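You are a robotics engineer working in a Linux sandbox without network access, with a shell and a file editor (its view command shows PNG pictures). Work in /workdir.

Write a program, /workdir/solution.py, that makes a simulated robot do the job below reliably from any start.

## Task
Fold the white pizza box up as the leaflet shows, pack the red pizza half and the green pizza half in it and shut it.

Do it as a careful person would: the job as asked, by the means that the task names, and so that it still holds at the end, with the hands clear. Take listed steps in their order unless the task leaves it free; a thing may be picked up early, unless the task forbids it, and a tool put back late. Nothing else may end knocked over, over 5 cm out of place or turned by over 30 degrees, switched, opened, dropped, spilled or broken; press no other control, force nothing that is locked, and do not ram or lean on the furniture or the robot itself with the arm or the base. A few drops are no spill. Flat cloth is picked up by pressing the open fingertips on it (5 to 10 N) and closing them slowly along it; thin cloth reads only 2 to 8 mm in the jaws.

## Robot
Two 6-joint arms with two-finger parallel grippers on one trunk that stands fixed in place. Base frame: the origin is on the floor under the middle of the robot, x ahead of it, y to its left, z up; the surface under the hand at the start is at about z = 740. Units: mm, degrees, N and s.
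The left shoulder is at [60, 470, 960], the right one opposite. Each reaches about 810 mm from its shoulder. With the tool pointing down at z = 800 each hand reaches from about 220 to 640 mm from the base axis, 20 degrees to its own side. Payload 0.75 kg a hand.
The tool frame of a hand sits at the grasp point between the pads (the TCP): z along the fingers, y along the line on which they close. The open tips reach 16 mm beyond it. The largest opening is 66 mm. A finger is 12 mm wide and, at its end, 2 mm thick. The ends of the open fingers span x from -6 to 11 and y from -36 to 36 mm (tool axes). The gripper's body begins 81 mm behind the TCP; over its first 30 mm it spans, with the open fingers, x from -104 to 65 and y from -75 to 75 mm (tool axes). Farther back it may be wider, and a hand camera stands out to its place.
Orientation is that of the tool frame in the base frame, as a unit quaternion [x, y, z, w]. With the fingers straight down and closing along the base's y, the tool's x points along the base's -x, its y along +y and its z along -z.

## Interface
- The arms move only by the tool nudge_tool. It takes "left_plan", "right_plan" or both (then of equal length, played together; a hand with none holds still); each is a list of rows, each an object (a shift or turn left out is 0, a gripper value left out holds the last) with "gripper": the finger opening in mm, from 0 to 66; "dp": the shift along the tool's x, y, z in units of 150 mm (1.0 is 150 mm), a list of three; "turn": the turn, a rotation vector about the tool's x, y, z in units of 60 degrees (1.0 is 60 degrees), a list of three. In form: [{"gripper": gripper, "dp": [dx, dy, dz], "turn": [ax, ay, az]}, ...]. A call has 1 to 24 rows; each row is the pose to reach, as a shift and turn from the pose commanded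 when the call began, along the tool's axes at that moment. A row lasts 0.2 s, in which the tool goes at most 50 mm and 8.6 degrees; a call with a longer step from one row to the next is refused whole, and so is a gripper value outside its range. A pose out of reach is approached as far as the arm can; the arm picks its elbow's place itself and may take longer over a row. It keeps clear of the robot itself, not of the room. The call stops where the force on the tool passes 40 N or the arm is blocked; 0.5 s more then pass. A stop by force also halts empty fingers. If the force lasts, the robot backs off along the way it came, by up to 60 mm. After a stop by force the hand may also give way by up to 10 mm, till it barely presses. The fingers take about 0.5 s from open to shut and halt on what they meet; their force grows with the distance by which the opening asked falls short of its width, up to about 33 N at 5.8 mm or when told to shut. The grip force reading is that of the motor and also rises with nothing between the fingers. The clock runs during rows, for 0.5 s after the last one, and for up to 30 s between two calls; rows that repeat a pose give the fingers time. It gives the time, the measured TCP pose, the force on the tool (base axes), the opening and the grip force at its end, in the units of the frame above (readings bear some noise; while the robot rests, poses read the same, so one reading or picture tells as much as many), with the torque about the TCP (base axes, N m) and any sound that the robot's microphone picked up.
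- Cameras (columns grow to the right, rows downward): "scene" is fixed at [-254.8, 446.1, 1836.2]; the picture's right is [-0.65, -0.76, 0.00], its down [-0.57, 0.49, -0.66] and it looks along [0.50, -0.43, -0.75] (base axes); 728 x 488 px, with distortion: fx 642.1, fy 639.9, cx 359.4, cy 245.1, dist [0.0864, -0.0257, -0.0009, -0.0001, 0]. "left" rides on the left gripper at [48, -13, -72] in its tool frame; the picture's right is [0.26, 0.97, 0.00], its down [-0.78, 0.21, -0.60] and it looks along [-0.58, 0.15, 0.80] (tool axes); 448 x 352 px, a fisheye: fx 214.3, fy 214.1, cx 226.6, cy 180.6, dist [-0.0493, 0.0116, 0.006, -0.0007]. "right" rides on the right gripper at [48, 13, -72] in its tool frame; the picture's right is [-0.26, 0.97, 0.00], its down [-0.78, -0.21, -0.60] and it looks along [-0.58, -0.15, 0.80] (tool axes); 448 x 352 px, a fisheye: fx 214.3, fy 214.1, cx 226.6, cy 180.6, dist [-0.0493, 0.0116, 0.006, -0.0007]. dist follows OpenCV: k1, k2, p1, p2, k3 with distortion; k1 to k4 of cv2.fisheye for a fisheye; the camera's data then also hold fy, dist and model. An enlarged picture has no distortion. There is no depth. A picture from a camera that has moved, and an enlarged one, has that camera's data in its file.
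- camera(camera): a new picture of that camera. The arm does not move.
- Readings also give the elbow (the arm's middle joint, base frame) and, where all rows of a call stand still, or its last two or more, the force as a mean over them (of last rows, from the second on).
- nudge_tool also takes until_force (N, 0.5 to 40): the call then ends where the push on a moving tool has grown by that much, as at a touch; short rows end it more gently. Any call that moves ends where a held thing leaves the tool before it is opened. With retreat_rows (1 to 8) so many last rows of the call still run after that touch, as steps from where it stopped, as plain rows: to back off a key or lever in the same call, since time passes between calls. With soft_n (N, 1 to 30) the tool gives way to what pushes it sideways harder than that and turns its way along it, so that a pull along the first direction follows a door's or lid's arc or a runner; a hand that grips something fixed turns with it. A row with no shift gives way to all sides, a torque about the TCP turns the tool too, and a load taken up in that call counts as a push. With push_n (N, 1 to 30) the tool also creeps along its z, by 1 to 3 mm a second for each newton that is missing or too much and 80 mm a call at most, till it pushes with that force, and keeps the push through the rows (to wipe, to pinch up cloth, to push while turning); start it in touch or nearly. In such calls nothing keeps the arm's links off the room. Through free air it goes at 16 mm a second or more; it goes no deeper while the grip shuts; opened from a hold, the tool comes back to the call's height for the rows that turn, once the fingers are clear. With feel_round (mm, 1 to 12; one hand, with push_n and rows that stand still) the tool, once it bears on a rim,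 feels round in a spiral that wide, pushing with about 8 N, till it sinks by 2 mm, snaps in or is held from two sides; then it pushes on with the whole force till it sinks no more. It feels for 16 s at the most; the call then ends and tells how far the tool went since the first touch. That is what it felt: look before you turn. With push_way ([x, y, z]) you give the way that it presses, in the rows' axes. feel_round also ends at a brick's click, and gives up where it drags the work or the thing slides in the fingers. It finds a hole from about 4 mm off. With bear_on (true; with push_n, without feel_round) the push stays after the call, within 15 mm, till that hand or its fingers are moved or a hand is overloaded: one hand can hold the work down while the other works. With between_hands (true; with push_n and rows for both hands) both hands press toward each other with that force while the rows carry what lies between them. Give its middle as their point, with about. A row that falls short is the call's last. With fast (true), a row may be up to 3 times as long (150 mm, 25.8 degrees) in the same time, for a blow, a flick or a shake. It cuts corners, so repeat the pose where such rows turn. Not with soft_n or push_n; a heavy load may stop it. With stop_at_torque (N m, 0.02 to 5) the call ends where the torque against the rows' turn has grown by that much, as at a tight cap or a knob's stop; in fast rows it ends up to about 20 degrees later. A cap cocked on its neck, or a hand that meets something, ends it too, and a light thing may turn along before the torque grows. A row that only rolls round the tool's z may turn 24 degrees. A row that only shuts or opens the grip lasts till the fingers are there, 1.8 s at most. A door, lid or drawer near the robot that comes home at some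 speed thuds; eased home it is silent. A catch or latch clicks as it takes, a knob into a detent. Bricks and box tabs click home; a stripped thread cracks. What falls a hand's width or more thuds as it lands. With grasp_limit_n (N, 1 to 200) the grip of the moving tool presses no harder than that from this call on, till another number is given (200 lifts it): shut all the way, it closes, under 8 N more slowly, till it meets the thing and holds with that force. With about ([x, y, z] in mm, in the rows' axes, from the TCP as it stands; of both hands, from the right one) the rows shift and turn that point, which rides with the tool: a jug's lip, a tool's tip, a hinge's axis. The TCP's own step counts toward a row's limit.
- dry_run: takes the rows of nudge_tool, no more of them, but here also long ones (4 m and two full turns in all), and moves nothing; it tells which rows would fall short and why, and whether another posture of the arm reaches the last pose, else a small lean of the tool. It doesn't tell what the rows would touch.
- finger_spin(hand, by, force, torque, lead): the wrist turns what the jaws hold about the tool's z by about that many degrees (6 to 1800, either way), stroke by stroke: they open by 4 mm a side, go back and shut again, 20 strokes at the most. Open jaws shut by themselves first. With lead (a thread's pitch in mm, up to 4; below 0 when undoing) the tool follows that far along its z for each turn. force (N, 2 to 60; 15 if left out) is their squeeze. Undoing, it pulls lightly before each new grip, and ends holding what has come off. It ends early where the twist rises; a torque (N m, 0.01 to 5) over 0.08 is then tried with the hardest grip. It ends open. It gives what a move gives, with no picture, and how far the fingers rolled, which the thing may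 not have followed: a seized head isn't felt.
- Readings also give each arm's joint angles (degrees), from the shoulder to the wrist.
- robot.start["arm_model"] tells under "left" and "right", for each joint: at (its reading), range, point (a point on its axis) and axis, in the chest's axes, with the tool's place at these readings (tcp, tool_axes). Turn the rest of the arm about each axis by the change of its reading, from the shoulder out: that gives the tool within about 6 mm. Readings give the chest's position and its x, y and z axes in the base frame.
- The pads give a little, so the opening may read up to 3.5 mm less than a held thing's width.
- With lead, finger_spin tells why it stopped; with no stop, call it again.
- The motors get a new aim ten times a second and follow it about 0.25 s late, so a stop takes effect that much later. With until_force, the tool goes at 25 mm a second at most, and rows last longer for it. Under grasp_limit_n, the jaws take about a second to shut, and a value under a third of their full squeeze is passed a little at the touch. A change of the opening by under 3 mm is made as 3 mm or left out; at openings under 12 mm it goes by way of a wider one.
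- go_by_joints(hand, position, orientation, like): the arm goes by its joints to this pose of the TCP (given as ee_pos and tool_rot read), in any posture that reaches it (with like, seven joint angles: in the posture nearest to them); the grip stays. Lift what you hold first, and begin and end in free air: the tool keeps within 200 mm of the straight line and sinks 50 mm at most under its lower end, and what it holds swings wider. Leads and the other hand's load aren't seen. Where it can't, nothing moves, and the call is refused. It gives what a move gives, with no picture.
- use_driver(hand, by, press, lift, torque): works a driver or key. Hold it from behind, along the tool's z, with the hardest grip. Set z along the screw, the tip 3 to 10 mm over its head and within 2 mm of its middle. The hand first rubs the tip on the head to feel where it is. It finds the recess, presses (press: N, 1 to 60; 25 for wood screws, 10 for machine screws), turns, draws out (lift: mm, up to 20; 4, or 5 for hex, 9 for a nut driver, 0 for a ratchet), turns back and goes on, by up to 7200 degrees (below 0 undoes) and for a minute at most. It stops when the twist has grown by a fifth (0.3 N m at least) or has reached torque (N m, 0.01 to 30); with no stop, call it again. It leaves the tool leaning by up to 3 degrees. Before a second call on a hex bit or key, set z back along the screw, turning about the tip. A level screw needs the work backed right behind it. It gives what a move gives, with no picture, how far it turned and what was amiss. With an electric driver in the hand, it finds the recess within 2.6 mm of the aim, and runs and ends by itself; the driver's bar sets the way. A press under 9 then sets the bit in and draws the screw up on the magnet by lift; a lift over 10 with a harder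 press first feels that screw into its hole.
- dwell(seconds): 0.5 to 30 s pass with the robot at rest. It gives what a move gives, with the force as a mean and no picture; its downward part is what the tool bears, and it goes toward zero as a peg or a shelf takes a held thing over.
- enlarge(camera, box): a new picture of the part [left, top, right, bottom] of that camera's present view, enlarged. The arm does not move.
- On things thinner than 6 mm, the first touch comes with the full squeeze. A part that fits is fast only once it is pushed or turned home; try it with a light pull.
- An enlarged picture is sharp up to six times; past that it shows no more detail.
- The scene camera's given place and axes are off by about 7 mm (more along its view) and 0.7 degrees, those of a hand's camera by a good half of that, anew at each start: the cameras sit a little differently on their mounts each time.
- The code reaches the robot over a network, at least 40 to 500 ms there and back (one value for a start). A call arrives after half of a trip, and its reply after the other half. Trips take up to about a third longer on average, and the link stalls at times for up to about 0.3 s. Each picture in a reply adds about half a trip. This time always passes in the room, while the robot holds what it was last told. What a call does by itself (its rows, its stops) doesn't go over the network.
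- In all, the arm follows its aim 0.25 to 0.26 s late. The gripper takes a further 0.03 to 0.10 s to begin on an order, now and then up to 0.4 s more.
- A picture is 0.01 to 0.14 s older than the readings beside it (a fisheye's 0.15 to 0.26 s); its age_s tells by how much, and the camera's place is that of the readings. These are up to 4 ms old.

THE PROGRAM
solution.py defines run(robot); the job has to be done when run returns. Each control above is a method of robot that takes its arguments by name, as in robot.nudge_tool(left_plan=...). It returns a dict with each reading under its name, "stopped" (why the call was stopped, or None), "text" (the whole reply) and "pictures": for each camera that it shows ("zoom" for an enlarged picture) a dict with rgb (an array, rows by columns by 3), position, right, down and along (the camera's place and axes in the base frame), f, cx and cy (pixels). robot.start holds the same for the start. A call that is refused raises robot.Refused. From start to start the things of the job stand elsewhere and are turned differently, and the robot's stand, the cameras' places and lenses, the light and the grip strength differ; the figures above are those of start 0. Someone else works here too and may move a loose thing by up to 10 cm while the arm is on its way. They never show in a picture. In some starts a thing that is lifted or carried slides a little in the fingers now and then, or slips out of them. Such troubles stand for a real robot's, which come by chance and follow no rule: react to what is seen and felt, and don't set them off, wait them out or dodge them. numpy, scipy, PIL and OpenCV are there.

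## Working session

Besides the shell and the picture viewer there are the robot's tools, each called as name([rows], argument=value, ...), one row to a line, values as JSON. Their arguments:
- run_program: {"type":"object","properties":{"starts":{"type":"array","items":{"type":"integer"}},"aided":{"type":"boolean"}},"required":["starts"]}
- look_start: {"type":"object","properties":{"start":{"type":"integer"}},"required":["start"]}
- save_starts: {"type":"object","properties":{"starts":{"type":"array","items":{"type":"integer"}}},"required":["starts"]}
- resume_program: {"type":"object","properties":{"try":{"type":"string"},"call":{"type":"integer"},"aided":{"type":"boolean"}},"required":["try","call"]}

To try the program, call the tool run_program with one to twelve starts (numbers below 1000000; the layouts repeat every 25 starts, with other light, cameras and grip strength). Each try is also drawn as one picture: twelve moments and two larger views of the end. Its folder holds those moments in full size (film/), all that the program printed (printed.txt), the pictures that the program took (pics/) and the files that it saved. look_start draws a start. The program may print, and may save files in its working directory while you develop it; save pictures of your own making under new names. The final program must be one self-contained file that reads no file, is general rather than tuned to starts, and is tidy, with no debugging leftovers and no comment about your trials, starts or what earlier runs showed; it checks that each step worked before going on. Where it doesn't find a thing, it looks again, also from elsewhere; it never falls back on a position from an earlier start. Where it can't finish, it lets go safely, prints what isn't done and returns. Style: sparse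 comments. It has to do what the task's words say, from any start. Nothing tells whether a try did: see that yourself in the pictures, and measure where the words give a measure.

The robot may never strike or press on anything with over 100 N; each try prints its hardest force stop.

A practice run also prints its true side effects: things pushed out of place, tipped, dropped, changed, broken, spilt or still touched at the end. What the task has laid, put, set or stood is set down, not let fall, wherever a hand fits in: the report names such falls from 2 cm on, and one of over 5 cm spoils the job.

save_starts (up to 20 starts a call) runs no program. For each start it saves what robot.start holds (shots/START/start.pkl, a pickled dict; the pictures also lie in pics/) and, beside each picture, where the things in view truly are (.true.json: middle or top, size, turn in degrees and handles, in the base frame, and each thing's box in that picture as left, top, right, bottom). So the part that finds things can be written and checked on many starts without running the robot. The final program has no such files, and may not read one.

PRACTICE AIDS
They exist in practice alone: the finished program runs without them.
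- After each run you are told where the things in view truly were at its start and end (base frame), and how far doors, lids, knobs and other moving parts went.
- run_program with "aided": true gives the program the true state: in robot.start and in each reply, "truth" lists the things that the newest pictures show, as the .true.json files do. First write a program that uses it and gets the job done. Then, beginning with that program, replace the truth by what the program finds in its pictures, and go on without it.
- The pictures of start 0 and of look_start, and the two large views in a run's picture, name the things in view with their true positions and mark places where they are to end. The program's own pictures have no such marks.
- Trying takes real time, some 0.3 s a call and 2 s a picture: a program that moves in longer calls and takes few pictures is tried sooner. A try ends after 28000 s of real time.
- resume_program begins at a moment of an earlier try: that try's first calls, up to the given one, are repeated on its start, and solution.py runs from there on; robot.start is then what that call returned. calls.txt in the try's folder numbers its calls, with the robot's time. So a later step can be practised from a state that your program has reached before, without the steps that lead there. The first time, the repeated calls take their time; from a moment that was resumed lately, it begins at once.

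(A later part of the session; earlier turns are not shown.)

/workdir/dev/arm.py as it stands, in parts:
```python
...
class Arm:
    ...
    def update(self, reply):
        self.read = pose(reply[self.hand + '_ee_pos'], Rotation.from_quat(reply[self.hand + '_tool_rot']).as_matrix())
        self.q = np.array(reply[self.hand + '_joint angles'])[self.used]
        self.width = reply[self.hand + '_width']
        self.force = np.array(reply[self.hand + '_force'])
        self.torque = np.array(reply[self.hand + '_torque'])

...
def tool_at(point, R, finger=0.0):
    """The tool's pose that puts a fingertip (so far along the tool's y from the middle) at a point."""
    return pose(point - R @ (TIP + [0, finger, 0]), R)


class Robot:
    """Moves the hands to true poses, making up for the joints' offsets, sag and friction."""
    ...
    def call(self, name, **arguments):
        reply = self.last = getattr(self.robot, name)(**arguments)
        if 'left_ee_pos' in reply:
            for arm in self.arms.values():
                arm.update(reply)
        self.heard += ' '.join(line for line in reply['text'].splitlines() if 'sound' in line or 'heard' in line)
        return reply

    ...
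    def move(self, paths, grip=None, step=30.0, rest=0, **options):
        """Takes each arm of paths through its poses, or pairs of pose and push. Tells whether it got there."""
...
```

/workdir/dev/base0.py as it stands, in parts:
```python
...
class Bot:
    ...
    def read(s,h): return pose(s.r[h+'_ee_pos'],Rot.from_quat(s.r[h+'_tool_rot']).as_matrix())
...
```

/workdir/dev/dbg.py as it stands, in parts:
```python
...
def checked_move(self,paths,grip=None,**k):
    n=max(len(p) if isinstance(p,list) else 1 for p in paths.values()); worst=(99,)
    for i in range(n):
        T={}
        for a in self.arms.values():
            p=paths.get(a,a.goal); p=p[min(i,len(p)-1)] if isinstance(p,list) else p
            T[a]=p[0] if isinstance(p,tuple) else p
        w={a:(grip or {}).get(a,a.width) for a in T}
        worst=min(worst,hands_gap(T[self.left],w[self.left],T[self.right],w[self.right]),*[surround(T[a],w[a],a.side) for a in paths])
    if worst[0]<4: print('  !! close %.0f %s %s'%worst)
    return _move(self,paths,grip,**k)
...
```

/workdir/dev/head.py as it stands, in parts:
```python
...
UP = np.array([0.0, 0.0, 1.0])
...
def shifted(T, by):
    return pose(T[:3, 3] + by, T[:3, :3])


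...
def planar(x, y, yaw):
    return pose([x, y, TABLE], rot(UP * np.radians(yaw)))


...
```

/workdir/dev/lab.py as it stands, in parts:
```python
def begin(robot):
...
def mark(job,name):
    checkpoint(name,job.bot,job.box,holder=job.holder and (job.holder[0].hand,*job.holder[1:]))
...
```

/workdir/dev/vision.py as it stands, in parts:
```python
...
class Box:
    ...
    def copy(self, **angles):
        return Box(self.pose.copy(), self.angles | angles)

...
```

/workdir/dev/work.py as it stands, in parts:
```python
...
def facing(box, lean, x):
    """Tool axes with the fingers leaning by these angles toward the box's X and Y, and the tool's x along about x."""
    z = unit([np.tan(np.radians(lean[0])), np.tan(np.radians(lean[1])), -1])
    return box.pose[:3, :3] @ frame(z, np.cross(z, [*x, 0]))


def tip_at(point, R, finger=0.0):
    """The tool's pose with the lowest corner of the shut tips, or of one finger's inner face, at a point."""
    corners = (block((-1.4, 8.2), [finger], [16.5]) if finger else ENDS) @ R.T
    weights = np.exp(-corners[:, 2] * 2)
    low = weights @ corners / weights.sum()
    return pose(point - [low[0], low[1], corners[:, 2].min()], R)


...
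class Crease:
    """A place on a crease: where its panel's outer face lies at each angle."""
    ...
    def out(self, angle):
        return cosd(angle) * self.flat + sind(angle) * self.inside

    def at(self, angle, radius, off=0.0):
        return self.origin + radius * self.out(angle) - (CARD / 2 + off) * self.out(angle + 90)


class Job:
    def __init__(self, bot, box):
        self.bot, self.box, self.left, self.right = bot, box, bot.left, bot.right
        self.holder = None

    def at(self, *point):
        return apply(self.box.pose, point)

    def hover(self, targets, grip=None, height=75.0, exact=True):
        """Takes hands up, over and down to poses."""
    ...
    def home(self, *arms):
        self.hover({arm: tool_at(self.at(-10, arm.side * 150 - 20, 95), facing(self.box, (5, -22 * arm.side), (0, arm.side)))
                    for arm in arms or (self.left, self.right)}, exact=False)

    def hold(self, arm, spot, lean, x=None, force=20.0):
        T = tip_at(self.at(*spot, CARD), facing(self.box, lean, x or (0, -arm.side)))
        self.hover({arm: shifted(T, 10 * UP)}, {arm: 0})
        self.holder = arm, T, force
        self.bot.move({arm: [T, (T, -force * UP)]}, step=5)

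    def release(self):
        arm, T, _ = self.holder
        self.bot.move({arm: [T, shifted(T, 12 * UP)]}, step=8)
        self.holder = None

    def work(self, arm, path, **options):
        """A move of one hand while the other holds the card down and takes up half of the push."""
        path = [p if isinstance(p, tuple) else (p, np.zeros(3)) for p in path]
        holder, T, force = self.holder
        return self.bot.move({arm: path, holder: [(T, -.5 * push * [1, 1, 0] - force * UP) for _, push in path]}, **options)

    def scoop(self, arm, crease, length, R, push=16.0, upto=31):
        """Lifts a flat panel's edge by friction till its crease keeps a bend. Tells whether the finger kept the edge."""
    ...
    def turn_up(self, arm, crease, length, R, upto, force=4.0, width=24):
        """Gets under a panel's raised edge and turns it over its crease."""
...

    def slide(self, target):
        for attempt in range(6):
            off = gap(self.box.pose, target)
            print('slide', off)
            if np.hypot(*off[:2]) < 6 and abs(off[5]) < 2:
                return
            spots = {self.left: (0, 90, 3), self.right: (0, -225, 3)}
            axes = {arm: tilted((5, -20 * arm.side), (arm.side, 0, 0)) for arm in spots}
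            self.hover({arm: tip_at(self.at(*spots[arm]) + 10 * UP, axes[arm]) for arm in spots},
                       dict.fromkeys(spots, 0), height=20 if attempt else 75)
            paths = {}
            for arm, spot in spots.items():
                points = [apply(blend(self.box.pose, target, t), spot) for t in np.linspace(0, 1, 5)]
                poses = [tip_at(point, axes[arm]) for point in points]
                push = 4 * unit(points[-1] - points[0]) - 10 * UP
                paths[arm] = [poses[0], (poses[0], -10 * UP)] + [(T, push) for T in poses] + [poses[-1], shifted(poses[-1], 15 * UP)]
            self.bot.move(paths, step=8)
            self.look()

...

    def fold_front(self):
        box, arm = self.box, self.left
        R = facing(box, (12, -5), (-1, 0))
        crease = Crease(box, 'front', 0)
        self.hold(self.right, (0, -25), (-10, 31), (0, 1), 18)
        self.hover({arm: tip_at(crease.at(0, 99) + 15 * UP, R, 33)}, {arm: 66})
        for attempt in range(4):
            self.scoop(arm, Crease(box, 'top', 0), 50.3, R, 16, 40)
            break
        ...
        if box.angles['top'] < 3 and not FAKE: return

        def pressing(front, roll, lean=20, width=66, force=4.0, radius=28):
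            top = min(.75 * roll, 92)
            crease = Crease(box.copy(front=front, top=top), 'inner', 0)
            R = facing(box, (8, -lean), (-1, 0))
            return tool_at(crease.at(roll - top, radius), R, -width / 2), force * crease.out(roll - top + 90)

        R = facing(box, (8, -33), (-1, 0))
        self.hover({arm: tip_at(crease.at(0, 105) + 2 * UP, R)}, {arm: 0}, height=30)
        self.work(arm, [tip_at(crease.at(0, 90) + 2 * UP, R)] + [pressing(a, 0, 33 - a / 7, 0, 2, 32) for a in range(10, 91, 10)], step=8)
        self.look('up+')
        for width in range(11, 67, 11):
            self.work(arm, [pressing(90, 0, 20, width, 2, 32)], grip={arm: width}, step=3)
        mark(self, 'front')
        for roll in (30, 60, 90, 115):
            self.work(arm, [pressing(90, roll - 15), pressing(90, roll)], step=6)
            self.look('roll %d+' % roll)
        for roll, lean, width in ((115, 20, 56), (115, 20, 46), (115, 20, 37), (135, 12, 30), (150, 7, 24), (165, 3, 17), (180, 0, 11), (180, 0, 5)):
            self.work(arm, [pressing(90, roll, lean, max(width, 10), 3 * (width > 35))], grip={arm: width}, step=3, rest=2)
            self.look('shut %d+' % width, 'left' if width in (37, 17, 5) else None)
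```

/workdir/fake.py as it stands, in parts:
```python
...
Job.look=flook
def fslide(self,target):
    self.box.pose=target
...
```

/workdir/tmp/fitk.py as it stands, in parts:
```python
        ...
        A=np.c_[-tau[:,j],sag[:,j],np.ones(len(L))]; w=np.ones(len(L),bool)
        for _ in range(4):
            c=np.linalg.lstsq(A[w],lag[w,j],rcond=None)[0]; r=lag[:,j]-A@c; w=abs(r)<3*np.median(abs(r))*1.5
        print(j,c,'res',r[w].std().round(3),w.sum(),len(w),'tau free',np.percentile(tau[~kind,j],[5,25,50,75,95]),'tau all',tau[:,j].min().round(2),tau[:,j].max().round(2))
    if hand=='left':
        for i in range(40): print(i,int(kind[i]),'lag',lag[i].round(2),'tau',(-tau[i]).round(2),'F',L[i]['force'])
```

View /workdir/tmp/m.png

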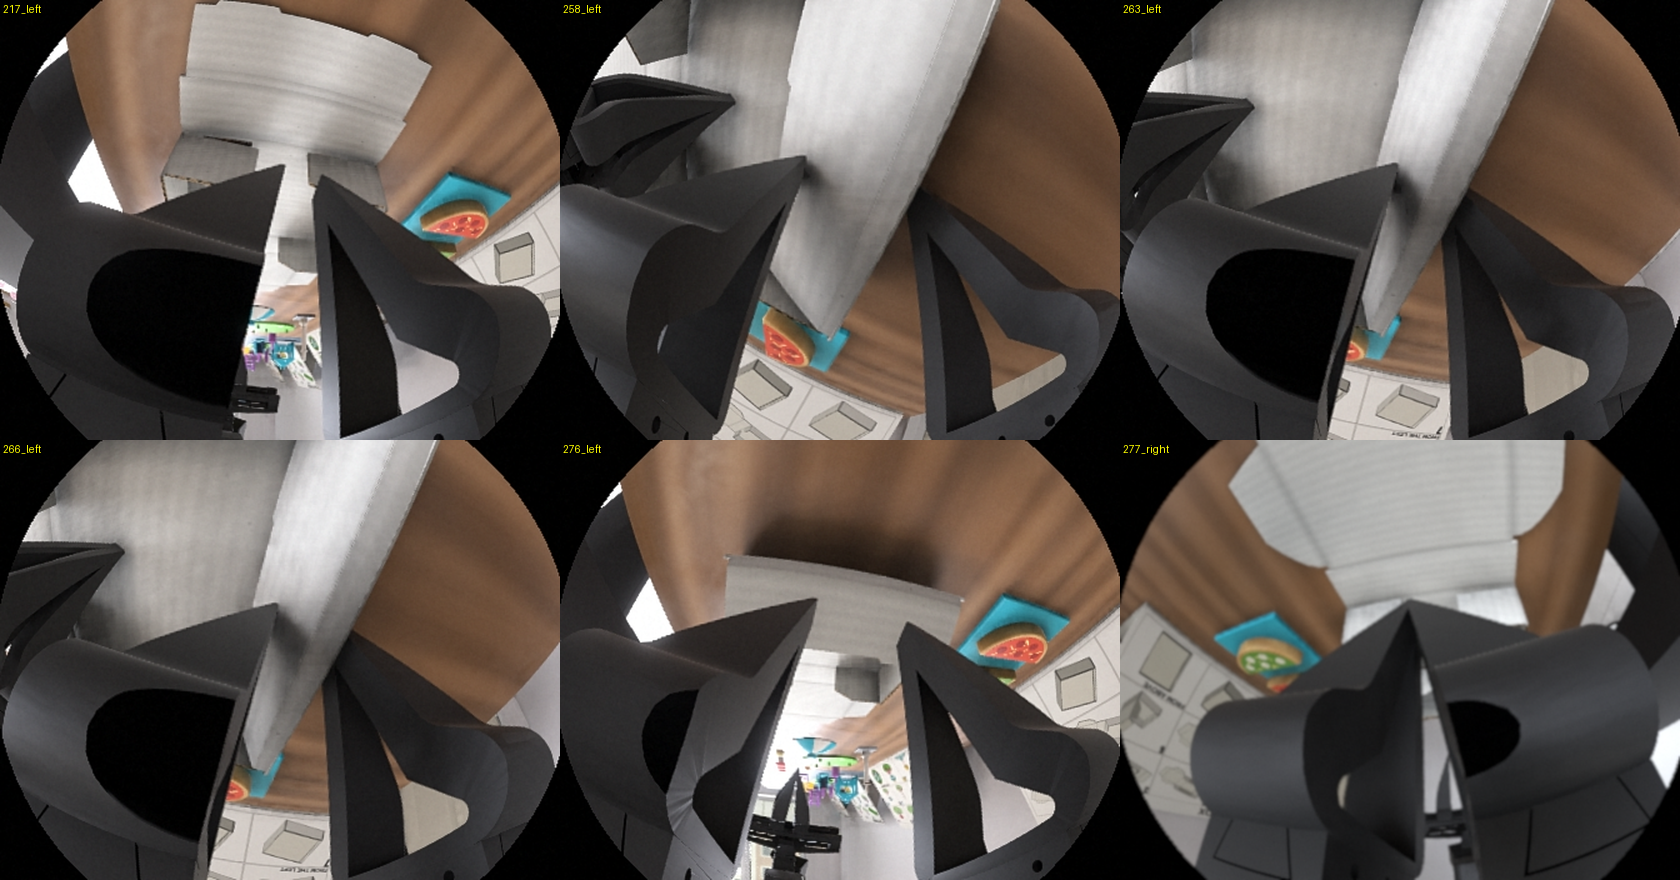

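```bash
cd /workdir && python3 - <<'E'
s=open('/workdir/dev/work.py').read()
s=s.replace("""        return self.bot.move({arm: path, holder: [(T, -.5 * push * [1, 1, 0] - force * UP) for _, push in path]}, **options)
""","""        for _ in range(4):
            done = self.bot.move({arm: path, holder: [(T, -.5 * push * [1, 1, 0] - force * UP) for _, push in path]}, **options)
            if done or 'held thing' not in self.bot.last['stopped']:
                return done
            path = path[-1:]
""")
a=s.index("        def pressing(front")
b=s.index("        R = facing(box, (8, -33), (-1, 0))")
s=s[:a]+s[b:]
s=s.replace("    def fold_front(self):","""    def pressing(self, front, roll, lean=20, width=66, force=4.0, radius=28):
        top = min(.72 * roll, 95)
        crease = Crease(self.box.copy(front=front, top=top), 'inner', 0)
        R = facing(self.box, (8, -lean), (-1, 0))
        return tool_at(crease.at(roll - top, radius), R, -width / 2), force * crease.out(roll - top + 90)

    def fold_front(self):""")
s=s.replace("[pressing(","[self.pressing(")
a=s.index("        for roll in (30, 60, 90, 115):")
s=s[:a]+'''
    def roll_front(self):
        arm = self.left
        self.work(arm, [self.pressing(90, roll, radius=np.interp(roll, (60, 120), (28, 33))) for roll in range(15, 121, 15)], step=6)
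        self.look('roll+')
        for roll, lean, width, radius in ((120, 14, 56, 33), (125, 8, 46, 35), (135, 4, 38, 38), (150, 2, 30, 40)):
            self.work(arm, [self.pressing(88, roll, lean, width, 2, radius)], grip={arm: width}, step=3, rest=2)
        self.look('shut %d+' % width, 'left')
        mark(self, 'roll')
        R = facing(self.box, (8, 0), (-1, 0))
        for width, lift in ((24, 0), (20, 0), (16, 0), (12, 0), (5, 0), (5, 4), (5, 8)):
            self.work(arm, [(tool_at(self.at(0, 70.5 - max(width, 10) / 2, 8 + lift / 2), R), lift * UP)], grip={arm: width}, step=3, rest=3)
            self.look('shut %d %.0f N+' % (width, self.bot.last['left_finger_force']))
'''
open('/workdir/dev/work.py','w').write(s)
E
cat > dev/e13.py <<'E'
def run(robot):
    job=begin(robot); bot=job.bot; L,R=bot.left,bot.right
    job.look('top','left')
    job.roll_front()
    bot.move({L:L.goal},grip={L:30},rest=3); job.look('open+')
    job.home(L); job.release(); job.home(); mark(job,'rolled'); job.look('!','left')
E
./mk @040/front work dbg lab e13 && python3 fake.py
```

```text
040_start9 [['204', '391.6', 's', 'dwell']]
  ** roll_front:927<run:1033 gap 4 rail-cam
  ** roll_front:927<run:1033 gap 2 rail-cam
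mark roll
  ** roll_front:932<run:1033 gap 2 rail-innerTraceback (most recent call last):
  File "/workdir/fake.py", line 47, in <module>
    g['run'](types.SimpleNamespace(start={}))
    ~~~~~~~~^^^^^^^^^^^^^^^^^^^^^^^^^^^^^^^^^
  File "solution.py", line 1033, in run
    job.roll_front()
    ~~~~~~~~~~~~~~^^
  File "solution.py", line 933, in roll_front
    self.look('shut %d %.0f N+' % (width, self.bot.last['left_finger_force']))
                                          ~~~~~~~~~~~~~^^^^^^^^^^^^^^^^^^^^^
KeyError: 'left_finger_force'
```

```bash
cd /workdir && sed -i "s/self.bot.last\['left_finger_force'\]/self.bot.last.get('left_finger_force', 0)/" dev/work.py && ./mk @040/front work dbg lab e13 && python3 fake.py
```

```text
040_start9 [['204', '391.6', 's', 'dwell']]
  ** roll_front:927<run:1033 gap 4 rail-cam
  ** roll_front:927<run:1033 gap 2 rail-cam
mark roll
  ** roll_front:932<run:1033 gap 2 rail-inner
  ** roll_front:932<run:1033 gap 2 rail-inner
  ** roll_front:932<run:1033 gap 1 cam-inner
  ** roll_front:932<run:1033 gap 0 cam-inner
  ** roll_front:932<run:1033 gap 0 cam-inner
  ** roll_front:932<run:1033 gap 0 cam-inner
  ** roll_front:932<run:1033 gap 0 cam-inner
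  ** run:1034 gap 0 cam-inner
mark rolled
```

resume_program(try="040_start9", call=204, aided=true)

```text
start 9: the program ran to its end; ended at 438 s after 25 calls; force stops 0; side effects: none; picture: runs/041_start9/film.png
truly, at the start (base frame, mm): white pizza box middle [383.0, 38.0, 741.0], turned 174.0 degrees; red pizza half middle [574.0, 71.0, 756.0], turned 92.0 degrees; white pizza box inside top [383.0, 36.0, 743.0], turned 174.0 degrees; green pizza half middle [576.0, -19.0, 756.0], turned -88.0 degrees; white pizza box lid middle [364.0, -139.0, 741.0], turned to 0.0 degrees (shut 90.0, open 0.0); white pizza box lid flap middle [355.0, -221.0, 741.0], turned to 0.0 degrees (shut 90.0, open 0.0); white pizza box left lid wing middle [452.0, -152.0, 741.0], turned to 0.0 degrees (shut 90.0, open 0.0); white pizza box right front ear middle [295.0, 142.0, 741.0], turned to -0.0 degrees (shut 90.0, open 0.0); white pizza box right lid wing middle [275.0, -132.0, 741.0], turned to 0.0 degrees (shut 90.0, open 0.0); white pizza box back wall middle [373.0, -53.0, 741.0], turned to -0.0 degrees (shut 90.0, open 0.0); white pizza box front wall middle [393.0, 129.0, 741.0], turned to -0.0 degrees (shut 90.0, open 0.0); white pizza box wall top middle [396.0, 155.0, 741.0], turned to -0.0 degrees (shut 90.0, open 0.0); white pizza box right side middle [284.0, 49.0, 741.0], turned to -0.0 degrees (shut 90.0, open 0.0); white pizza box inner wall middle [399.0, 180.0, 741.0], turned to 0.0 degrees (shut 90.0, open 0.0); white pizza box left back ear middle [471.0, -63.0, 741.0], turned to 0.0 degrees (shut 90.0, open 0.0); white pizza box right back ear middle [275.0, -42.0, 741.0], turned to 0.0 degrees (shut 90.0, open 0.0)
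truly, at the end (base frame, mm): white pizza box middle [371.0, 28.0, 741.0], turned 178.0 degrees; red pizza half middle [574.0, 71.0, 756.0], turned 92.0 degrees; white pizza box inside top [371.0, 26.0, 743.0], turned 178.0 degrees; green pizza half middle [576.0, -19.0, 756.0], turned -88.0 degrees; white pizza box wall top middle [373.0, 94.0, 788.0], turned to 70.0 degrees (shut 90.0, open 0.0); white pizza box front wall middle [373.0, 97.0, 764.0], turned to 89.7 degrees (shut 90.0, open 0.0); white pizza box inner wall middle [373.0, 90.0, 767.0], turned to 107.4 degrees (shut 90.0, open 0.0); white pizza box lid middle [365.0, -150.0, 742.0], turned to -0.1 degrees (shut 90.0, open 0.0); white pizza box back wall middle [368.0, -64.0, 742.0], turned to 0.1 degrees (shut 90.0, open 0.0); white pizza box right lid wing middle [276.0, -150.0, 742.0], turned to 0.0 degrees (shut 90.0, open 0.0); white pizza box right back ear middle [318.0, -35.0, 764.0], turned to 93.3 degrees (shut 90.0, open 0.0); white pizza box lid flap middle [362.0, -232.0, 742.0], turned to 0.0 degrees (shut 90.0, open 0.0); white pizza box left back ear middle [419.0, -40.0, 763.0], turned to 88.5 degrees (shut 90.0, open 0.0); white pizza box left lid wing middle [453.0, -156.0, 742.0], turned to 0.0 degrees (shut 90.0, open 0.0); white pizza box right side middle [294.0, 31.0, 764.0], turned to 90.6 degrees (shut 90.0, open 0.0); white pizza box left side middle [446.0, 25.0, 764.0], turned to 91.6 degrees (shut 90.0, open 0.0)
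truly, parts that move: white pizza box lid turns from 90 (shut) to 0 (open) degrees: 0 at the start, -0.1 to 0.1 on the way, -0.1 at the end; white pizza box lid flap turns from 90 (shut) to 0 (open) degrees: 0 at the start, 0 to 0.1 on the way, 0 at the end; white pizza box left lid wing turns from 90 (shut) to 0 (open) degrees: 0 at the start, 0 to 0 on the way, 0 at the end; white pizza box right front ear turns from 90 (shut) to 0 (open) degrees: -0 at the start, -0 to 92.9 on the way, 89.6 at the end; white pizza box right lid wing turns from 90 (shut) to 0 (open) degrees: 0 at the start, 0 to 0 on the way, 0 at the end; white pizza box back wall turns from 90 (shut) to 0 (open) degrees: -0 at the start, -0 to 2.5 on the way, 0.1 at the end; white pizza box front wall turns from 90 (shut) to 0 (open) degrees: -0 at the start, -0 to 90.6 on the way, 89.7 at the end; white pizza box wall top turns from 90 (shut) to 0 (open) degrees: -0 at the start, -0 to 98.7 on the way, 70 at the end
top | box [0. 0.] -0 front=78.1 top=17.4 inner=14.8 
roll+ | box [0. 0.] -0 front=90.6 top=98.0 inner=23.4 sideR=90.5 | l [-0.8 65.3 18.4] F[ 0. -3.  7.] w66 | r [ -3.6 -19.7   5.5] F[-2.  1. 19.] w0 
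  !! close 2 rail cam
stopped: stopped in row 5 (left hand): the held thing left the tool; the commanded pose is now the measured one
  !! close 2 rail cam
shut 30+ | box [0. 0.] -0 inner=47.1 fearL=89.9 fearR=89.9 | l [ 1.  54.6 14.4] F[ 1. -2.  1.] w30 | r [ -3.5 -19.7   5.6] F[-4. -1. 14.] w0 
  !! close 3 rail cam
shut 24 7 N+ | box [ 1. -1.] -0 inner=58.2 | l [ 1.8 57.5 14.9] F[-6.  9.  0.] w22 | r [ -2.9 -20.4   5.6] F[ 2.  2. 12.] w0 
  !! close 2 rail cam
shut 20 13 N+ | box [0. 0.] -0 inner=59.2 | l [ 1.  58.6 15. ] F[-5.  5.  4.] w22 | r [ -3.9 -19.5   5.6] F[-5. -7. 15.] w0 
  !! close 2 rail cam
shut 16 24 N+ | box [0. 0.] -0 front=88.6 top=95.4 inner=63.4 | l [ 1.5 59.5 14.8] F[ 1. -2.  5.] w20 | r [ -3.7 -19.5   5.6] F[-4. -4. 14.] w0 
  !! close 2 rail cam
shut 12 22 N+ | box [0. 0.] -0 top=93.0 inner=66.9 | l [ 1.6 59.8 14.8] F[-1. -1.  4.] w20 | r [ -3.5 -19.5   5.6] F[-7. -7. 14.] w0 
  !! close 3 rail cam
shut 5 26 N+ | box [0. 0.] -0 top=90.6 inner=70.3 | l [ 1.7 60.  14.8] F[-0. -2.  5.] w19 | r [ -3.4 -19.5   5.6] F[-6. -8. 14.] w0 
  !! close 2 rail cam
shut 5 20 N+ | box [1. 0.] -0 tilt 1 z 742.0 top=83.6 inner=81.2 | l [ 3.1 61.  16.6] F[ 2. -5. -9.] w17 | r [ -2.6 -19.4   5.9] F[-4. -5. 16.] w0 
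  !! close 1 rail cam
shut 5 17 N+ | box [ 1. -1.] -1 tilt 2 z 744.0 front=89.9 top=70.8 inner=109.3 back=2.5 | l [ 3.2 63.  22.2] F[ -0.  -1. -10.] w9 | r [ -3.1 -20.2   7.5] F[-2. -4. 16.] w0 
  !! close 1 rail cam
open+ | box [0. 0.] 0 top=69.9 inner=107.9 bearL=88.5 | l [ 2.5 61.2 23.4] F[2. 0. 2.] w30 | r [ -4.2 -19.9   5.8] F[-0. -1. 13.] w0 
! | box [1. 0.] 0 front=89.7 top=70.0 inner=107.4 fearL=89.6 fearR=89.6 bearL=88.5 bearR=93.3
```

```bash
cd /workdir && python3 - <<'E'
s=open('/workdir/dev/work.py').read()
a=s.index("        for roll, lean, width, radius in ((120, 14")
s=s[:a]+'''        for roll, lean, width, radius in ((120, 14, 56, 33), (125, 9, 47, 36), (135, 6, 41, 41), (148, 4, 36, 45)):
            self.work(arm, [self.pressing(88, roll, lean, width, 1, radius)], grip={arm: width}, step=3, rest=2)
        self.look('shut %d+' % width, 'left')
        R = facing(self.box, (8, -4), (-1, 0))
        for width, lift in ((27, 0), (0, 3), (0, 6), (0, 9), (0, 12)):
            T = tool_at(self.at(0, 70.5 - (max(width, 19) if width else arm.width - 3) / 2, 9), R)
            self.work(arm, [(T, lift * UP)], grip={arm: width}, step=3, rest=4)
            self.look('shut %d %.0f N+' % (width, self.bot.last.get('left_finger_force', 0)))
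            if arm.width < 11:
                break
        for down in (5, 12):
            self.work(arm, [(T, -down * UP)], step=3, rest=2)
            self.look('down+')
'''
open('/workdir/dev/work.py','w').write(s)
E
./mk @040/front work dbg lab e13 && python3 fake.py | grep -v inner
```

```text
040_start9 [['204', '391.6', 's', 'dwell']]
mark rolled
```

resume_program(try="040_start9", call=204, aided=true)

```text
start 9: the program ran to its end; ended at 434 s after 22 calls; force stops 0; side effects: none; picture: runs/042_start9/film.png
truly, at the start (base frame, mm): white pizza box middle [383.0, 38.0, 741.0], turned 174.0 degrees; red pizza half middle [574.0, 71.0, 756.0], turned 92.0 degrees; white pizza box inside top [383.0, 36.0, 743.0], turned 174.0 degrees; green pizza half middle [576.0, -19.0, 756.0], turned -88.0 degrees; white pizza box lid middle [364.0, -139.0, 741.0], turned to 0.0 degrees (shut 90.0, open 0.0); white pizza box lid flap middle [355.0, -221.0, 741.0], turned to 0.0 degrees (shut 90.0, open 0.0); white pizza box left lid wing middle [452.0, -152.0, 741.0], turned to 0.0 degrees (shut 90.0, open 0.0); white pizza box right front ear middle [295.0, 142.0, 741.0], turned to -0.0 degrees (shut 90.0, open 0.0); white pizza box right lid wing middle [275.0, -132.0, 741.0], turned to 0.0 degrees (shut 90.0, open 0.0); white pizza box back wall middle [373.0, -53.0, 741.0], turned to -0.0 degrees (shut 90.0, open 0.0); white pizza box front wall middle [393.0, 129.0, 741.0], turned to -0.0 degrees (shut 90.0, open 0.0); white pizza box wall top middle [396.0, 155.0, 741.0], turned to -0.0 degrees (shut 90.0, open 0.0); white pizza box right side middle [284.0, 49.0, 741.0], turned to -0.0 degrees (shut 90.0, open 0.0);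 white pizza box inner wall middle [399.0, 180.0, 741.0], turned to 0.0 degrees (shut 90.0, open 0.0); white pizza box left back ear middle [471.0, -63.0, 741.0], turned to 0.0 degrees (shut 90.0, open 0.0); white pizza box right back ear middle [275.0, -42.0, 741.0], turned to 0.0 degrees (shut 90.0, open 0.0)
truly, at the end (base frame, mm): white pizza box middle [370.0, 28.0, 742.0], turned 179.0 degrees; red pizza half middle [574.0, 71.0, 756.0], turned 92.0 degrees; white pizza box inside top [370.0, 27.0, 743.0], turned 179.0 degrees; green pizza half middle [576.0, -19.0, 756.0], turned -88.0 degrees; white pizza box wall top middle [371.0, 94.0, 788.0], turned to 70.1 degrees (shut 90.0, open 0.0); white pizza box front wall middle [372.0, 98.0, 764.0], turned to 89.6 degrees (shut 90.0, open 0.0); white pizza box inner wall middle [371.0, 90.0, 767.0], turned to 107.0 degrees (shut 90.0, open 0.0); white pizza box lid middle [365.0, -150.0, 742.0], turned to -0.0 degrees (shut 90.0, open 0.0); white pizza box back wall middle [367.0, -63.0, 742.0], turned to 0.0 degrees (shut 90.0, open 0.0); white pizza box right lid wing middle [276.0, -150.0, 742.0], turned to 0.0 degrees (shut 90.0, open 0.0); white pizza box lid flap middle [363.0, -232.0, 742.0], turned to 0.0 degrees (shut 90.0, open 0.0); white pizza box right back ear middle [317.0, -35.0, 764.0], turned to 93.3 degrees (shut 90.0, open 0.0); white pizza box left lid wing middle [454.0, -155.0, 742.0], turned to 0.0 degrees (shut 90.0, open 0.0); white pizza box left back ear middle [418.0, -39.0, 763.0], turned to 90.0 degrees (shut 90.0, open 0.0); white pizza box right side middle [293.0, 30.0, 764.0], turned to 90.5 degrees (shut 90.0, open 0.0); white pizza box left side middle [445.0, 26.0, 764.0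], turned to 91.9 degrees (shut 90.0, open 0.0)
truly, parts that move: white pizza box lid turns from 90 (shut) to 0 (open) degrees: 0 at the start, 0 to 0 on the way, -0 at the end; white pizza box lid flap turns from 90 (shut) to 0 (open) degrees: 0 at the start, 0 to 0 on the way, 0 at the end; white pizza box left lid wing turns from 90 (shut) to 0 (open) degrees: 0 at the start, 0 to 0 on the way, 0 at the end; white pizza box right front ear turns from 90 (shut) to 0 (open) degrees: -0 at the start, -0 to 93 on the way, 89.6 at the end; white pizza box right lid wing turns from 90 (shut) to 0 (open) degrees: 0 at the start, 0 to 0 on the way, 0 at the end; white pizza box back wall turns from 90 (shut) to 0 (open) degrees: -0 at the start, -0 to 1.3 on the way, 0 at the end; white pizza box front wall turns from 90 (shut) to 0 (open) degrees: -0 at the start, -0 to 90.6 on the way, 89.6 at the end; white pizza box wall top turns from 90 (shut) to 0 (open) degrees: -0 at the start, -0 to 98.1 on the way, 70.1 at the end
top | box [0. 0.] -0 front=78.1 top=17.4 inner=14.8 
roll+ | box [0. 0.] -0 front=90.6 top=98.1 inner=23.7 sideR=90.5 | l [-0.7 65.7 18.5] F[-0. -3.  6.] w66 | r [ -3.6 -19.7   5.5] F[-2.  1. 21.] w0 
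  !! close 2 rail cam
shut 36+ | box [0. 0.] -0 front=88.6 inner=43.9 fearL=89.8 fearR=89.8 | l [-0.  52.4 10.2] F[-3.  5.  4.] w36 | r [ -3.5 -19.6   5.6] F[-7. -5. 21.] w0 
  !! close 3 rail cam
stopped: stopped in row 4 (left hand): the held thing left the tool; the commanded pose is now the measured one
  !! close 3 rail cam
shut 27 3 N+ | box [0. 0.] -0 top=97.2 inner=55.1 | l [ 0.5 56.7 11.1] F[ 5. -6. -7.] w27 | r [ -3.4 -19.5   5.6] F[ 2.  1. 13.] w0 
  !! close 3 rail cam
shut 0 23 N+ | box [ 1. -1.] -0 top=88.3 inner=73.9 | l [ 1.9 59.1 11.3] F[ 5. -5. -9.] w20 | r [ -2.4 -19.9   5.7] F[ 1.  1. 12.] w0 
shut 0 24 N+ | box [ 2. -1.] -1 tilt 1 z 743.0 front=89.8 top=69.8 inner=108.3 back=1.3 | l [ 3.3 63.3 14.9] F[  2.  -2. -11.] w10 | r [ -2.4 -20.2   6.7] F[ 2.  3. 14.] w0 
down+ | box [0. 0.] 0 inner=110.1 | l [-0.4 65.5 12.2] F[-1.  3.  5.] w9 | r [ -4.4 -19.1   5.8] F[-5. -7. 14.] w0 
down+ | box [0. 0.] 0  | l [-0.2 65.6 12.3] F[-0.  2. 15.] w9 | r [ -4.3 -19.    5.7] F[-3. -5. 14.] w0 
open+ | box [0. 0.] 1 inner=108.2 | l [-0.7 60.  15.2] F[-0. -0. -3.] w30 | r [ -4.3 -19.    5.8] F[-3. -5. 15.] w0 
! | box [0. 0.] -0 front=89.6 top=70.1 inner=107.0 fearL=89.6 fearR=89.6 bearL=90.0 bearR=93.3
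```

```bash
cd /workdir && python3 - <<'E'
s=open('/workdir/dev/work.py').read()
a=s.index("        for down in (5, 12):")
s=s[:a]+'''        mark(self, 'squeezed')
        T = tool_at(self.at(0, 66, 11), R)
        for down in (10, 20, 28):
            self.work(arm, [(T, -down * UP)], step=3, rest=2)
            self.look('down %.0f N+' % self.bot.last.get('left_finger_force', 0))
        for lean in (-12, 4, -4):
            self.work(arm, [(tool_at(self.at(0, 66, 9), facing(self.box, (8, lean), (-1, 0))), -20 * UP)], step=3, rest=2)
            self.look('lean %d %.0f N+' % (lean, self.bot.last.get('left_finger_force', 0)))
'''
open('/workdir/dev/work.py','w').write(s)
s=open('/workdir/dev/dbg.py').read()
if 'KNOWN' not in s:
    s+='''KNOWN=set()
_call=Robot.call
def noting_call(self,name,**k):
    r=_call(self,name,**k)
    for line in r['text'].splitlines():
        key=line.split(':')[0][:30]
        if not key.startswith(('left_','right_','clock','chest','stopped')) and name!='camera' and line[:25] not in KNOWN: KNOWN.add(line[:25]); print('  >>',line[:160])
    for key in r:
        if key not in KNOWN and not key.startswith(('left_','right_','clock','chest','stopped','text','pictures','truth')): KNOWN.add(key); print('  key',key,r[key])
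    return r
Robot.call=noting_call
'''
s=s.replace("if worst[0]<4:","if worst[0]<1:")
open('/workdir/dev/dbg.py','w').write(s)
E
./mk @040/front work dbg lab e13 && python3 fake.py | grep -v inner
```

```text
040_start9 [['204', '391.6', 's', 'dwell']]
mark squeezed
mark rolled
```

resume_program(try="040_start9", call=204, aided=true)

```text
start 9: the program ran to its end; ended at 441 s after 26 calls; force stops 0; side effects: none; picture: runs/043_start9/film.png
truly, at the start (base frame, mm): white pizza box middle [383.0, 38.0, 741.0], turned 174.0 degrees; red pizza half middle [574.0, 71.0, 756.0], turned 92.0 degrees; white pizza box inside top [383.0, 36.0, 743.0], turned 174.0 degrees; green pizza half middle [576.0, -19.0, 756.0], turned -88.0 degrees; white pizza box lid middle [364.0, -139.0, 741.0], turned to 0.0 degrees (shut 90.0, open 0.0); white pizza box lid flap middle [355.0, -221.0, 741.0], turned to 0.0 degrees (shut 90.0, open 0.0); white pizza box left lid wing middle [452.0, -152.0, 741.0], turned to 0.0 degrees (shut 90.0, open 0.0); white pizza box right front ear middle [295.0, 142.0, 741.0], turned to -0.0 degrees (shut 90.0, open 0.0); white pizza box right lid wing middle [275.0, -132.0, 741.0], turned to 0.0 degrees (shut 90.0, open 0.0); white pizza box back wall middle [373.0, -53.0, 741.0], turned to -0.0 degrees (shut 90.0, open 0.0); white pizza box front wall middle [393.0, 129.0, 741.0], turned to -0.0 degrees (shut 90.0, open 0.0); white pizza box wall top middle [396.0, 155.0, 741.0], turned to -0.0 degrees (shut 90.0, open 0.0); white pizza box right side middle [284.0, 49.0, 741.0], turned to -0.0 degrees (shut 90.0, open 0.0); white pizza box inner wall middle [399.0, 180.0, 741.0], turned to 0.0 degrees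 (shut 90.0, open 0.0); white pizza box left back ear middle [471.0, -63.0, 741.0], turned to 0.0 degrees (shut 90.0, open 0.0); white pizza box right back ear middle [275.0, -42.0, 741.0], turned to 0.0 degrees (shut 90.0, open 0.0)
truly, at the end (base frame, mm): white pizza box middle [368.0, 29.0, 742.0], turned 179.0 degrees; red pizza half middle [574.0, 71.0, 756.0], turned 92.0 degrees; white pizza box inside top [368.0, 27.0, 743.0], turned 179.0 degrees; green pizza half middle [576.0, -19.0, 756.0], turned -88.0 degrees; white pizza box wall top middle [369.0, 95.0, 787.0], turned to 82.3 degrees (shut 90.0, open 0.0); white pizza box front wall middle [369.0, 98.0, 764.0], turned to 89.4 degrees (shut 90.0, open 0.0); white pizza box inner wall middle [369.0, 91.0, 765.0], turned to 96.7 degrees (shut 90.0, open 0.0); white pizza box lid middle [366.0, -149.0, 742.0], turned to -0.0 degrees (shut 90.0, open 0.0); white pizza box right lid wing middle [277.0, -151.0, 742.0], turned to 0.0 degrees (shut 90.0, open 0.0); white pizza box back wall middle [367.0, -63.0, 742.0], turned to 0.0 degrees (shut 90.0, open 0.0); white pizza box lid flap middle [364.0, -231.0, 742.0], turned to 0.0 degrees (shut 90.0, open 0.0); white pizza box right back ear middle [316.0, -35.0, 764.0], turned to 93.3 degrees (shut 90.0, open 0.0); white pizza box left lid wing middle [454.0, -153.0, 742.0], turned to 0.0 degrees (shut 90.0, open 0.0); white pizza box left back ear middle [418.0, -37.0, 763.0], turned to 90.4 degrees (shut 90.0, open 0.0); white pizza box right side middle [292.0, 30.0, 764.0], turned to 90.5 degrees (shut 90.0, open 0.0); white pizza box left side middle [444.0, 28.0, 764.0], turned to 91.5 degrees (shut 90.0, open 0.0)
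truly, parts that move: white pizza box lid turns from 90 (shut) to 0 (open) degrees: 0 at the start, 0 to 0 on the way, -0 at the end; white pizza box lid flap turns from 90 (shut) to 0 (open) degrees: 0 at the start, 0 to 0 on the way, 0 at the end; white pizza box left lid wing turns from 90 (shut) to 0 (open) degrees: 0 at the start, 0 to 0 on the way, 0 at the end; white pizza box right front ear turns from 90 (shut) to 0 (open) degrees: -0 at the start, -0 to 92.9 on the way, 89.6 at the end; white pizza box right lid wing turns from 90 (shut) to 0 (open) degrees: 0 at the start, 0 to 0 on the way, 0 at the end; white pizza box back wall turns from 90 (shut) to 0 (open) degrees: -0 at the start, -0 to -0 on the way, 0 at the end; white pizza box front wall turns from 90 (shut) to 0 (open) degrees: -0 at the start, -0 to 90.6 on the way, 89.4 at the end; white pizza box wall top turns from 90 (shut) to 0 (open) degrees: -0 at the start, -0 to 98.1 on the way, 82.3 at the end
  key taken 
top | box [0. 0.] -0 front=78.1 top=17.4 inner=14.8 
  >> left joints allow a turn about the tool's z of: [200.0, -140.0]
  >> right joints allow a turn about the tool's z of: [60.0, -280.0]
  key left joints allow a turn about the tool's z of [200.0, -140.0]
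  key right joints allow a turn about the tool's z of [60.0, -280.0]
roll+ | box [0. 0.] -0 front=90.6 top=98.0 inner=23.4 sideR=90.5 | l [-0.7 65.3 18.4] F[-0. -3.  6.] w66 | r [ -3.6 -19.7   5.5] F[-2.  0. 21.] w0 
shut 36+ | box [0. 0.] -0 front=88.3 inner=45.6 fearL=89.8 fearR=89.9 | l [ 0.5 53.1 10.9] F[-3.  5.  4.] w35 | r [ -3.6 -19.6   5.5] F[-2. -1. 21.] w0 
shut 27 3 N+ | box [0. 0.] -0 inner=57.0 | l [ 0.5 57.1  9.2] F[ 6. -6.  0.] w26 | r [ -3.4 -19.7   5.6] F[-2. -3. 18.] w0 
shut 0 24 N+ | box [0. 0.] -0 top=83.5 inner=81.4 | l [ 0.4 60.3  9.2] F[ 4. -5. -3.] w18 | r [ -3.3 -19.8   5.6] F[-5. -6. 16.] w0 
shut 0 28 N+ | box [ 1. -1.] -0 front=89.9 top=70.8 inner=109.3 | l [ 1.3 64.   9.8] F[ 6. -8. -5.] w9 | r [ -3.  -20.4   5.5] F[ 4.  6. 13.] w0 
down 28 N+ | box [0. 0.] -0 top=71.4 | l [ 0.7 65.3 10. ] F[ 4. -4. 16.] w9 | r [ -3.9 -19.3   5.4] F[-1. -1. 15.] w0 
down 28 N+ | box [0. 0.] -0 top=73.1 inner=107.2 | l [ 0.7 65.6 10. ] F[ 1. -1. 22.] w9 | r [ -3.8 -19.3   5.4] F[-4. -3. 17.] w0 
down 28 N+ | box [0. 0.] -0 top=79.6 inner=100.9 | l [ 0.7 65.7  9.6] F[-2.  1. 30.] w9 | r [ -3.8 -19.2   5.4] F[-3. -0. 16.] w0 
  >> heard: click, click
  key heard click, click
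lean -12 28 N+ | box [0. 0.] -0 top=80.3 inner=98.6 | l [ 0.7 63.8  7.8] F[  7. -10.  16.] w13 | r [ -3.9 -19.2   5.4] F[-2. -2. 17.] w0 heard: click, click
lean 4 28 N+ | box [0. 0.] -0 front=90.5 top=82.3 | l [ 0.5 65.9  5.9] F[-1.  4. 20.] w9 | r [ -3.9 -19.4   5.4] F[ 1.  3. 13.] w0 
lean -4 28 N+ | box [0. 0.] -0 front=89.5 | l [ 0.5 65.6  5.3] F[ 8. -9. 11.] w9 | r [ -4.  -19.3   5.5] F[ 1.  3. 12.] w0 
open+ | box [0. 0.] -0 inner=96.7 | l [ 1.5 68.4  5.6] F[ 0.  0. -4.] w30 | r [ -4.  -19.4   5.5] F[ 1.  3. 13.] w0 
! | box [0. 0.] -0 front=89.4 top=82.3 inner=96.7 fearL=89.6 fearR=89.6 bearL=90.4 bearR=93.3
```

```bash
cd /workdir
python3 - <<'E'
s=open('/workdir/dev/work.py').read()
a=s.index("        mark(self, 'squeezed')")
s=s[:a]+'''        T = tool_at(self.at(0, 66, 9), R)
        self.work(arm, [(T, -12 * UP), (T, -27 * UP)], step=3, rest=5)
        self.look('down+')
        self.work(arm, [T], grip={arm: 26}, rest=3)
        self.work(arm, [shifted(T, 60 * UP)])
        self.release()
        self.home(self.right)
        T = tip_at(self.at(0, 62, 48), facing(self.box, (5, 0), (0, 1)))
        self.hover({arm: shifted(T, 10 * UP)}, {arm: 0})
        for down in (10, 20, 30):
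            self.bot.move({arm: (T, -down * UP)}, step=4, rest=3)
            self.look('press+')
        self.bot.move({arm: [T, shifted(T, 12 * UP)]}, step=8)
        self.home()

    def fold_wing(self, name, lean):
        box, sign, arm = self.box, 1 if name == 'wingL' else -1, self.right
        R = facing(box, (-5 * sign, lean), (0, -1))
        crease = Crease(box, name, -182)
        self.hold(self.left, *(((-38, -170), (8, -30)) if sign > 0 else ((50, -170), (-5, -32))), force=20)
        self.hover({arm: tip_at(crease.at(0, 41) + 15 * UP, R, np.sign(R[:, 1] @ crease.flat) * 33)}, {arm: 66})
        for attempt in range(4):
            if self.scoop(arm, crease, 36.7, R, upto=35):
                break
        box.angles[name] = 14
        self.look('scooped')
        back = self.turn_up(arm, Crease(box, name, -192), 36.7, R, 157, width=12)
        self.look('over+')
        self.work(arm, back)
        self.release()
        self.home()
        box.angles[name] = 92
        self.look('back')

    def fold_flap(self, upto=175):
        box, arm = self.box, self.right
        R = facing(box, (8, 5), (-1, 0))
        crease = Crease(box, 'flap', 0)
        self.hold(self.left, (0, -128), (0, -33), force=18)
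        self.hover({arm: tip_at(crease.at(0, 41) + 15 * UP, R, np.sign(R[:, 1] @ crease.flat) * 33)}, {arm: 66})
        for attempt in range(4):
            if self.scoop(arm, crease, 36.7, R, upto=35):
                break
        box.angles['flap'] = 14
        self.look('scooped')
        back = self.turn_up(arm, crease, 36.7, R, upto, width=12)
        self.look('over+')
        self.work(arm, back)
        self.release()
        self.home()
        box.angles['flap'] = 103
        self.look('back')
'''
s=s.replace("def slide(self, target):","def slide(self, target, front=90):").replace("spots = {self.left: (0, 90, 3),","spots = {self.left: (0, front, 3),")
s=s.replace("        self.look('roll+')\n","").replace("        self.look('shut %d+' % width, 'left')\n","")
s=s.replace("        R = facing(self.box, (8, -4), (-1, 0))\n","        R = facing(self.box, (8, -4), (-1, 0))\n        self.box.angles.update(front=90, top=90, inner=90)\n")
open('/workdir/dev/work.py','w').write(s)
s=open('/workdir/dev/dbg.py').read()
s=s[:s.index('KNOWN=set()')]
open('/workdir/dev/dbg.py','w').write(s)
s=open('/workdir/dev/arm.py').read()
s=s.replace("""self.heard += ' '.join(line for line in reply['text'].splitlines() if 'sound' in line or 'heard' in line)""","""self.heard += str(reply.get('heard', ''))""")
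open('/workdir/dev/arm.py','w').write(s)
E
cat > dev/e13.py <<'E'
def run(robot):
    job=begin(robot); bot=job.bot; L,R=bot.left,bot.right
    job.look('top','left')
    job.roll_front(); mark(job,'rolled'); job.look('!','left')
    job.slide(planar(366,105,0),10); job.home(); mark(job,'slid'); job.look('','right')
    job.fold_wing('wingR',12); job.fold_wing('wingL',22); mark(job,'wings')
    job.fold_flap(); mark(job,'flap'); job.look('!','scene')
E
./mk @040/front work dbg lab e13 && python3 fake.py
```

```text
040_start9 [['204', '391.6', 's', 'dwell']]
  ** roll_front:926<run:1086 gap 4 cam-inner
  ** roll_front:926<run:1086 gap 2 rail-inner
  ** roll_front:931<run:1086 gap 3 rail-cam
  ** roll_front:931<run:1086 gap 3 rail-cam
mark rolledTraceback (most recent call last):
  File "/workdir/fake.py", line 47, in <module>
    g['run'](types.SimpleNamespace(start={}))
    ~~~~~~~~^^^^^^^^^^^^^^^^^^^^^^^^^^^^^^^^^
  File "solution.py", line 1087, in run
    job.slide(planar(366,105,0),10); job.home(); mark(job,'slid'); job.look('','right')
    ~~~~~~~~~^^^^^^^^^^^^^^^^^^^^^^
TypeError: fslide() takes 2 positional arguments but 3 were given
```

```bash
cd /workdir && sed -i 's/def fslide(self,target):/def fslide(self,target,*a):/' fake.py && python3 fake.py
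```

```text
  ** roll_front:926<run:1086 gap 4 cam-inner
  ** roll_front:926<run:1086 gap 2 rail-inner
  ** roll_front:931<run:1086 gap 3 rail-cam
  ** roll_front:931<run:1086 gap 3 rail-cam
mark rolled
mark slid
  ** hold:762<fold_wing:954<run:1088 gap 2 dummy-sideL
  ** scoop:791<fold_wing:957<run:1088 gap 2 dummy-sideL
  ** scoop:800<fold_wing:957<run:1088 gap 2 dummy-sideL
  ** scoop:800<fold_wing:957<run:1088 gap 2 dummy-sideL
  ** scoop:800<fold_wing:957<run:1088 gap 2 dummy-sideL
  ** scoop:806<fold_wing:957<run:1088 gap 2 dummy-sideL
  ** turn_up:815<fold_wing:961<run:1088 gap 2 dummy-sideL
  ** turn_up:824<fold_wing:961<run:1088 gap 2 dummy-sideL
  ** turn_up:825<fold_wing:961<run:1088 gap 2 dummy-sideL
  ** fold_wing:963<run:1088 gap 2 dummy-sideL
  ** release:766<fold_wing:964<run:1088 gap 2 dummy-sideL
  ** hold:760<fold_wing:954<run:1088 gap 0 cam-rail
  ** hold:760<fold_wing:954<run:1088 gap 0 f--f+
  ** hold:762<fold_wing:954<run:1088 gap 0 cam-f+
  ** fold_wing:955<run:1088 gap 0 cam-f+
  ** fold_wing:955<run:1088 gap 0 cam-f+
mark wings
  ** turn_up:825<fold_flap:980<run:1089 gap 7 cam-rail
  ** fold_flap:982<run:1089 gap 7 cam-rail
mark flap
```

```bash
cd /workdir && python3 - <<'E'
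s=open('/workdir/dev/work.py').read()
s=s.replace("self.at(-10, arm.side * 150 - 20, 95)","self.at(-10, arm.side * 150 + self.focus, 95)").replace("        self.holder = None\n\n    def at","        self.holder, self.focus = None, -20\n\n    def at")
s=s.replace("((-38, -170), (8, -30)) if sign > 0 else ((50, -170), (-5, -32))","((-38, -170), (8, -27)) if sign > 0 else ((50, -170), (-8, -28))")
open('/workdir/dev/work.py','w').write(s)
E
sed -i "s/job.slide(planar(366,105,0),10); job.home()/job.slide(planar(366,105,0),10); job.focus=-160; job.home()/" dev/e13.py; ./mk @040/front work dbg lab e13 && python3 fake.py | uniq
```

```text
040_start9 [['204', '391.6', 's', 'dwell']]
  ** roll_front:926<run:1086 gap 4 cam-inner
  ** roll_front:926<run:1086 gap 2 rail-inner
  ** roll_front:931<run:1086 gap 3 rail-cam
mark rolled
mark slid
mark wings
  ** turn_up:825<fold_flap:980<run:1089 gap 7 cam-rail
  ** fold_flap:982<run:1089 gap 7 cam-rail
mark flap
```

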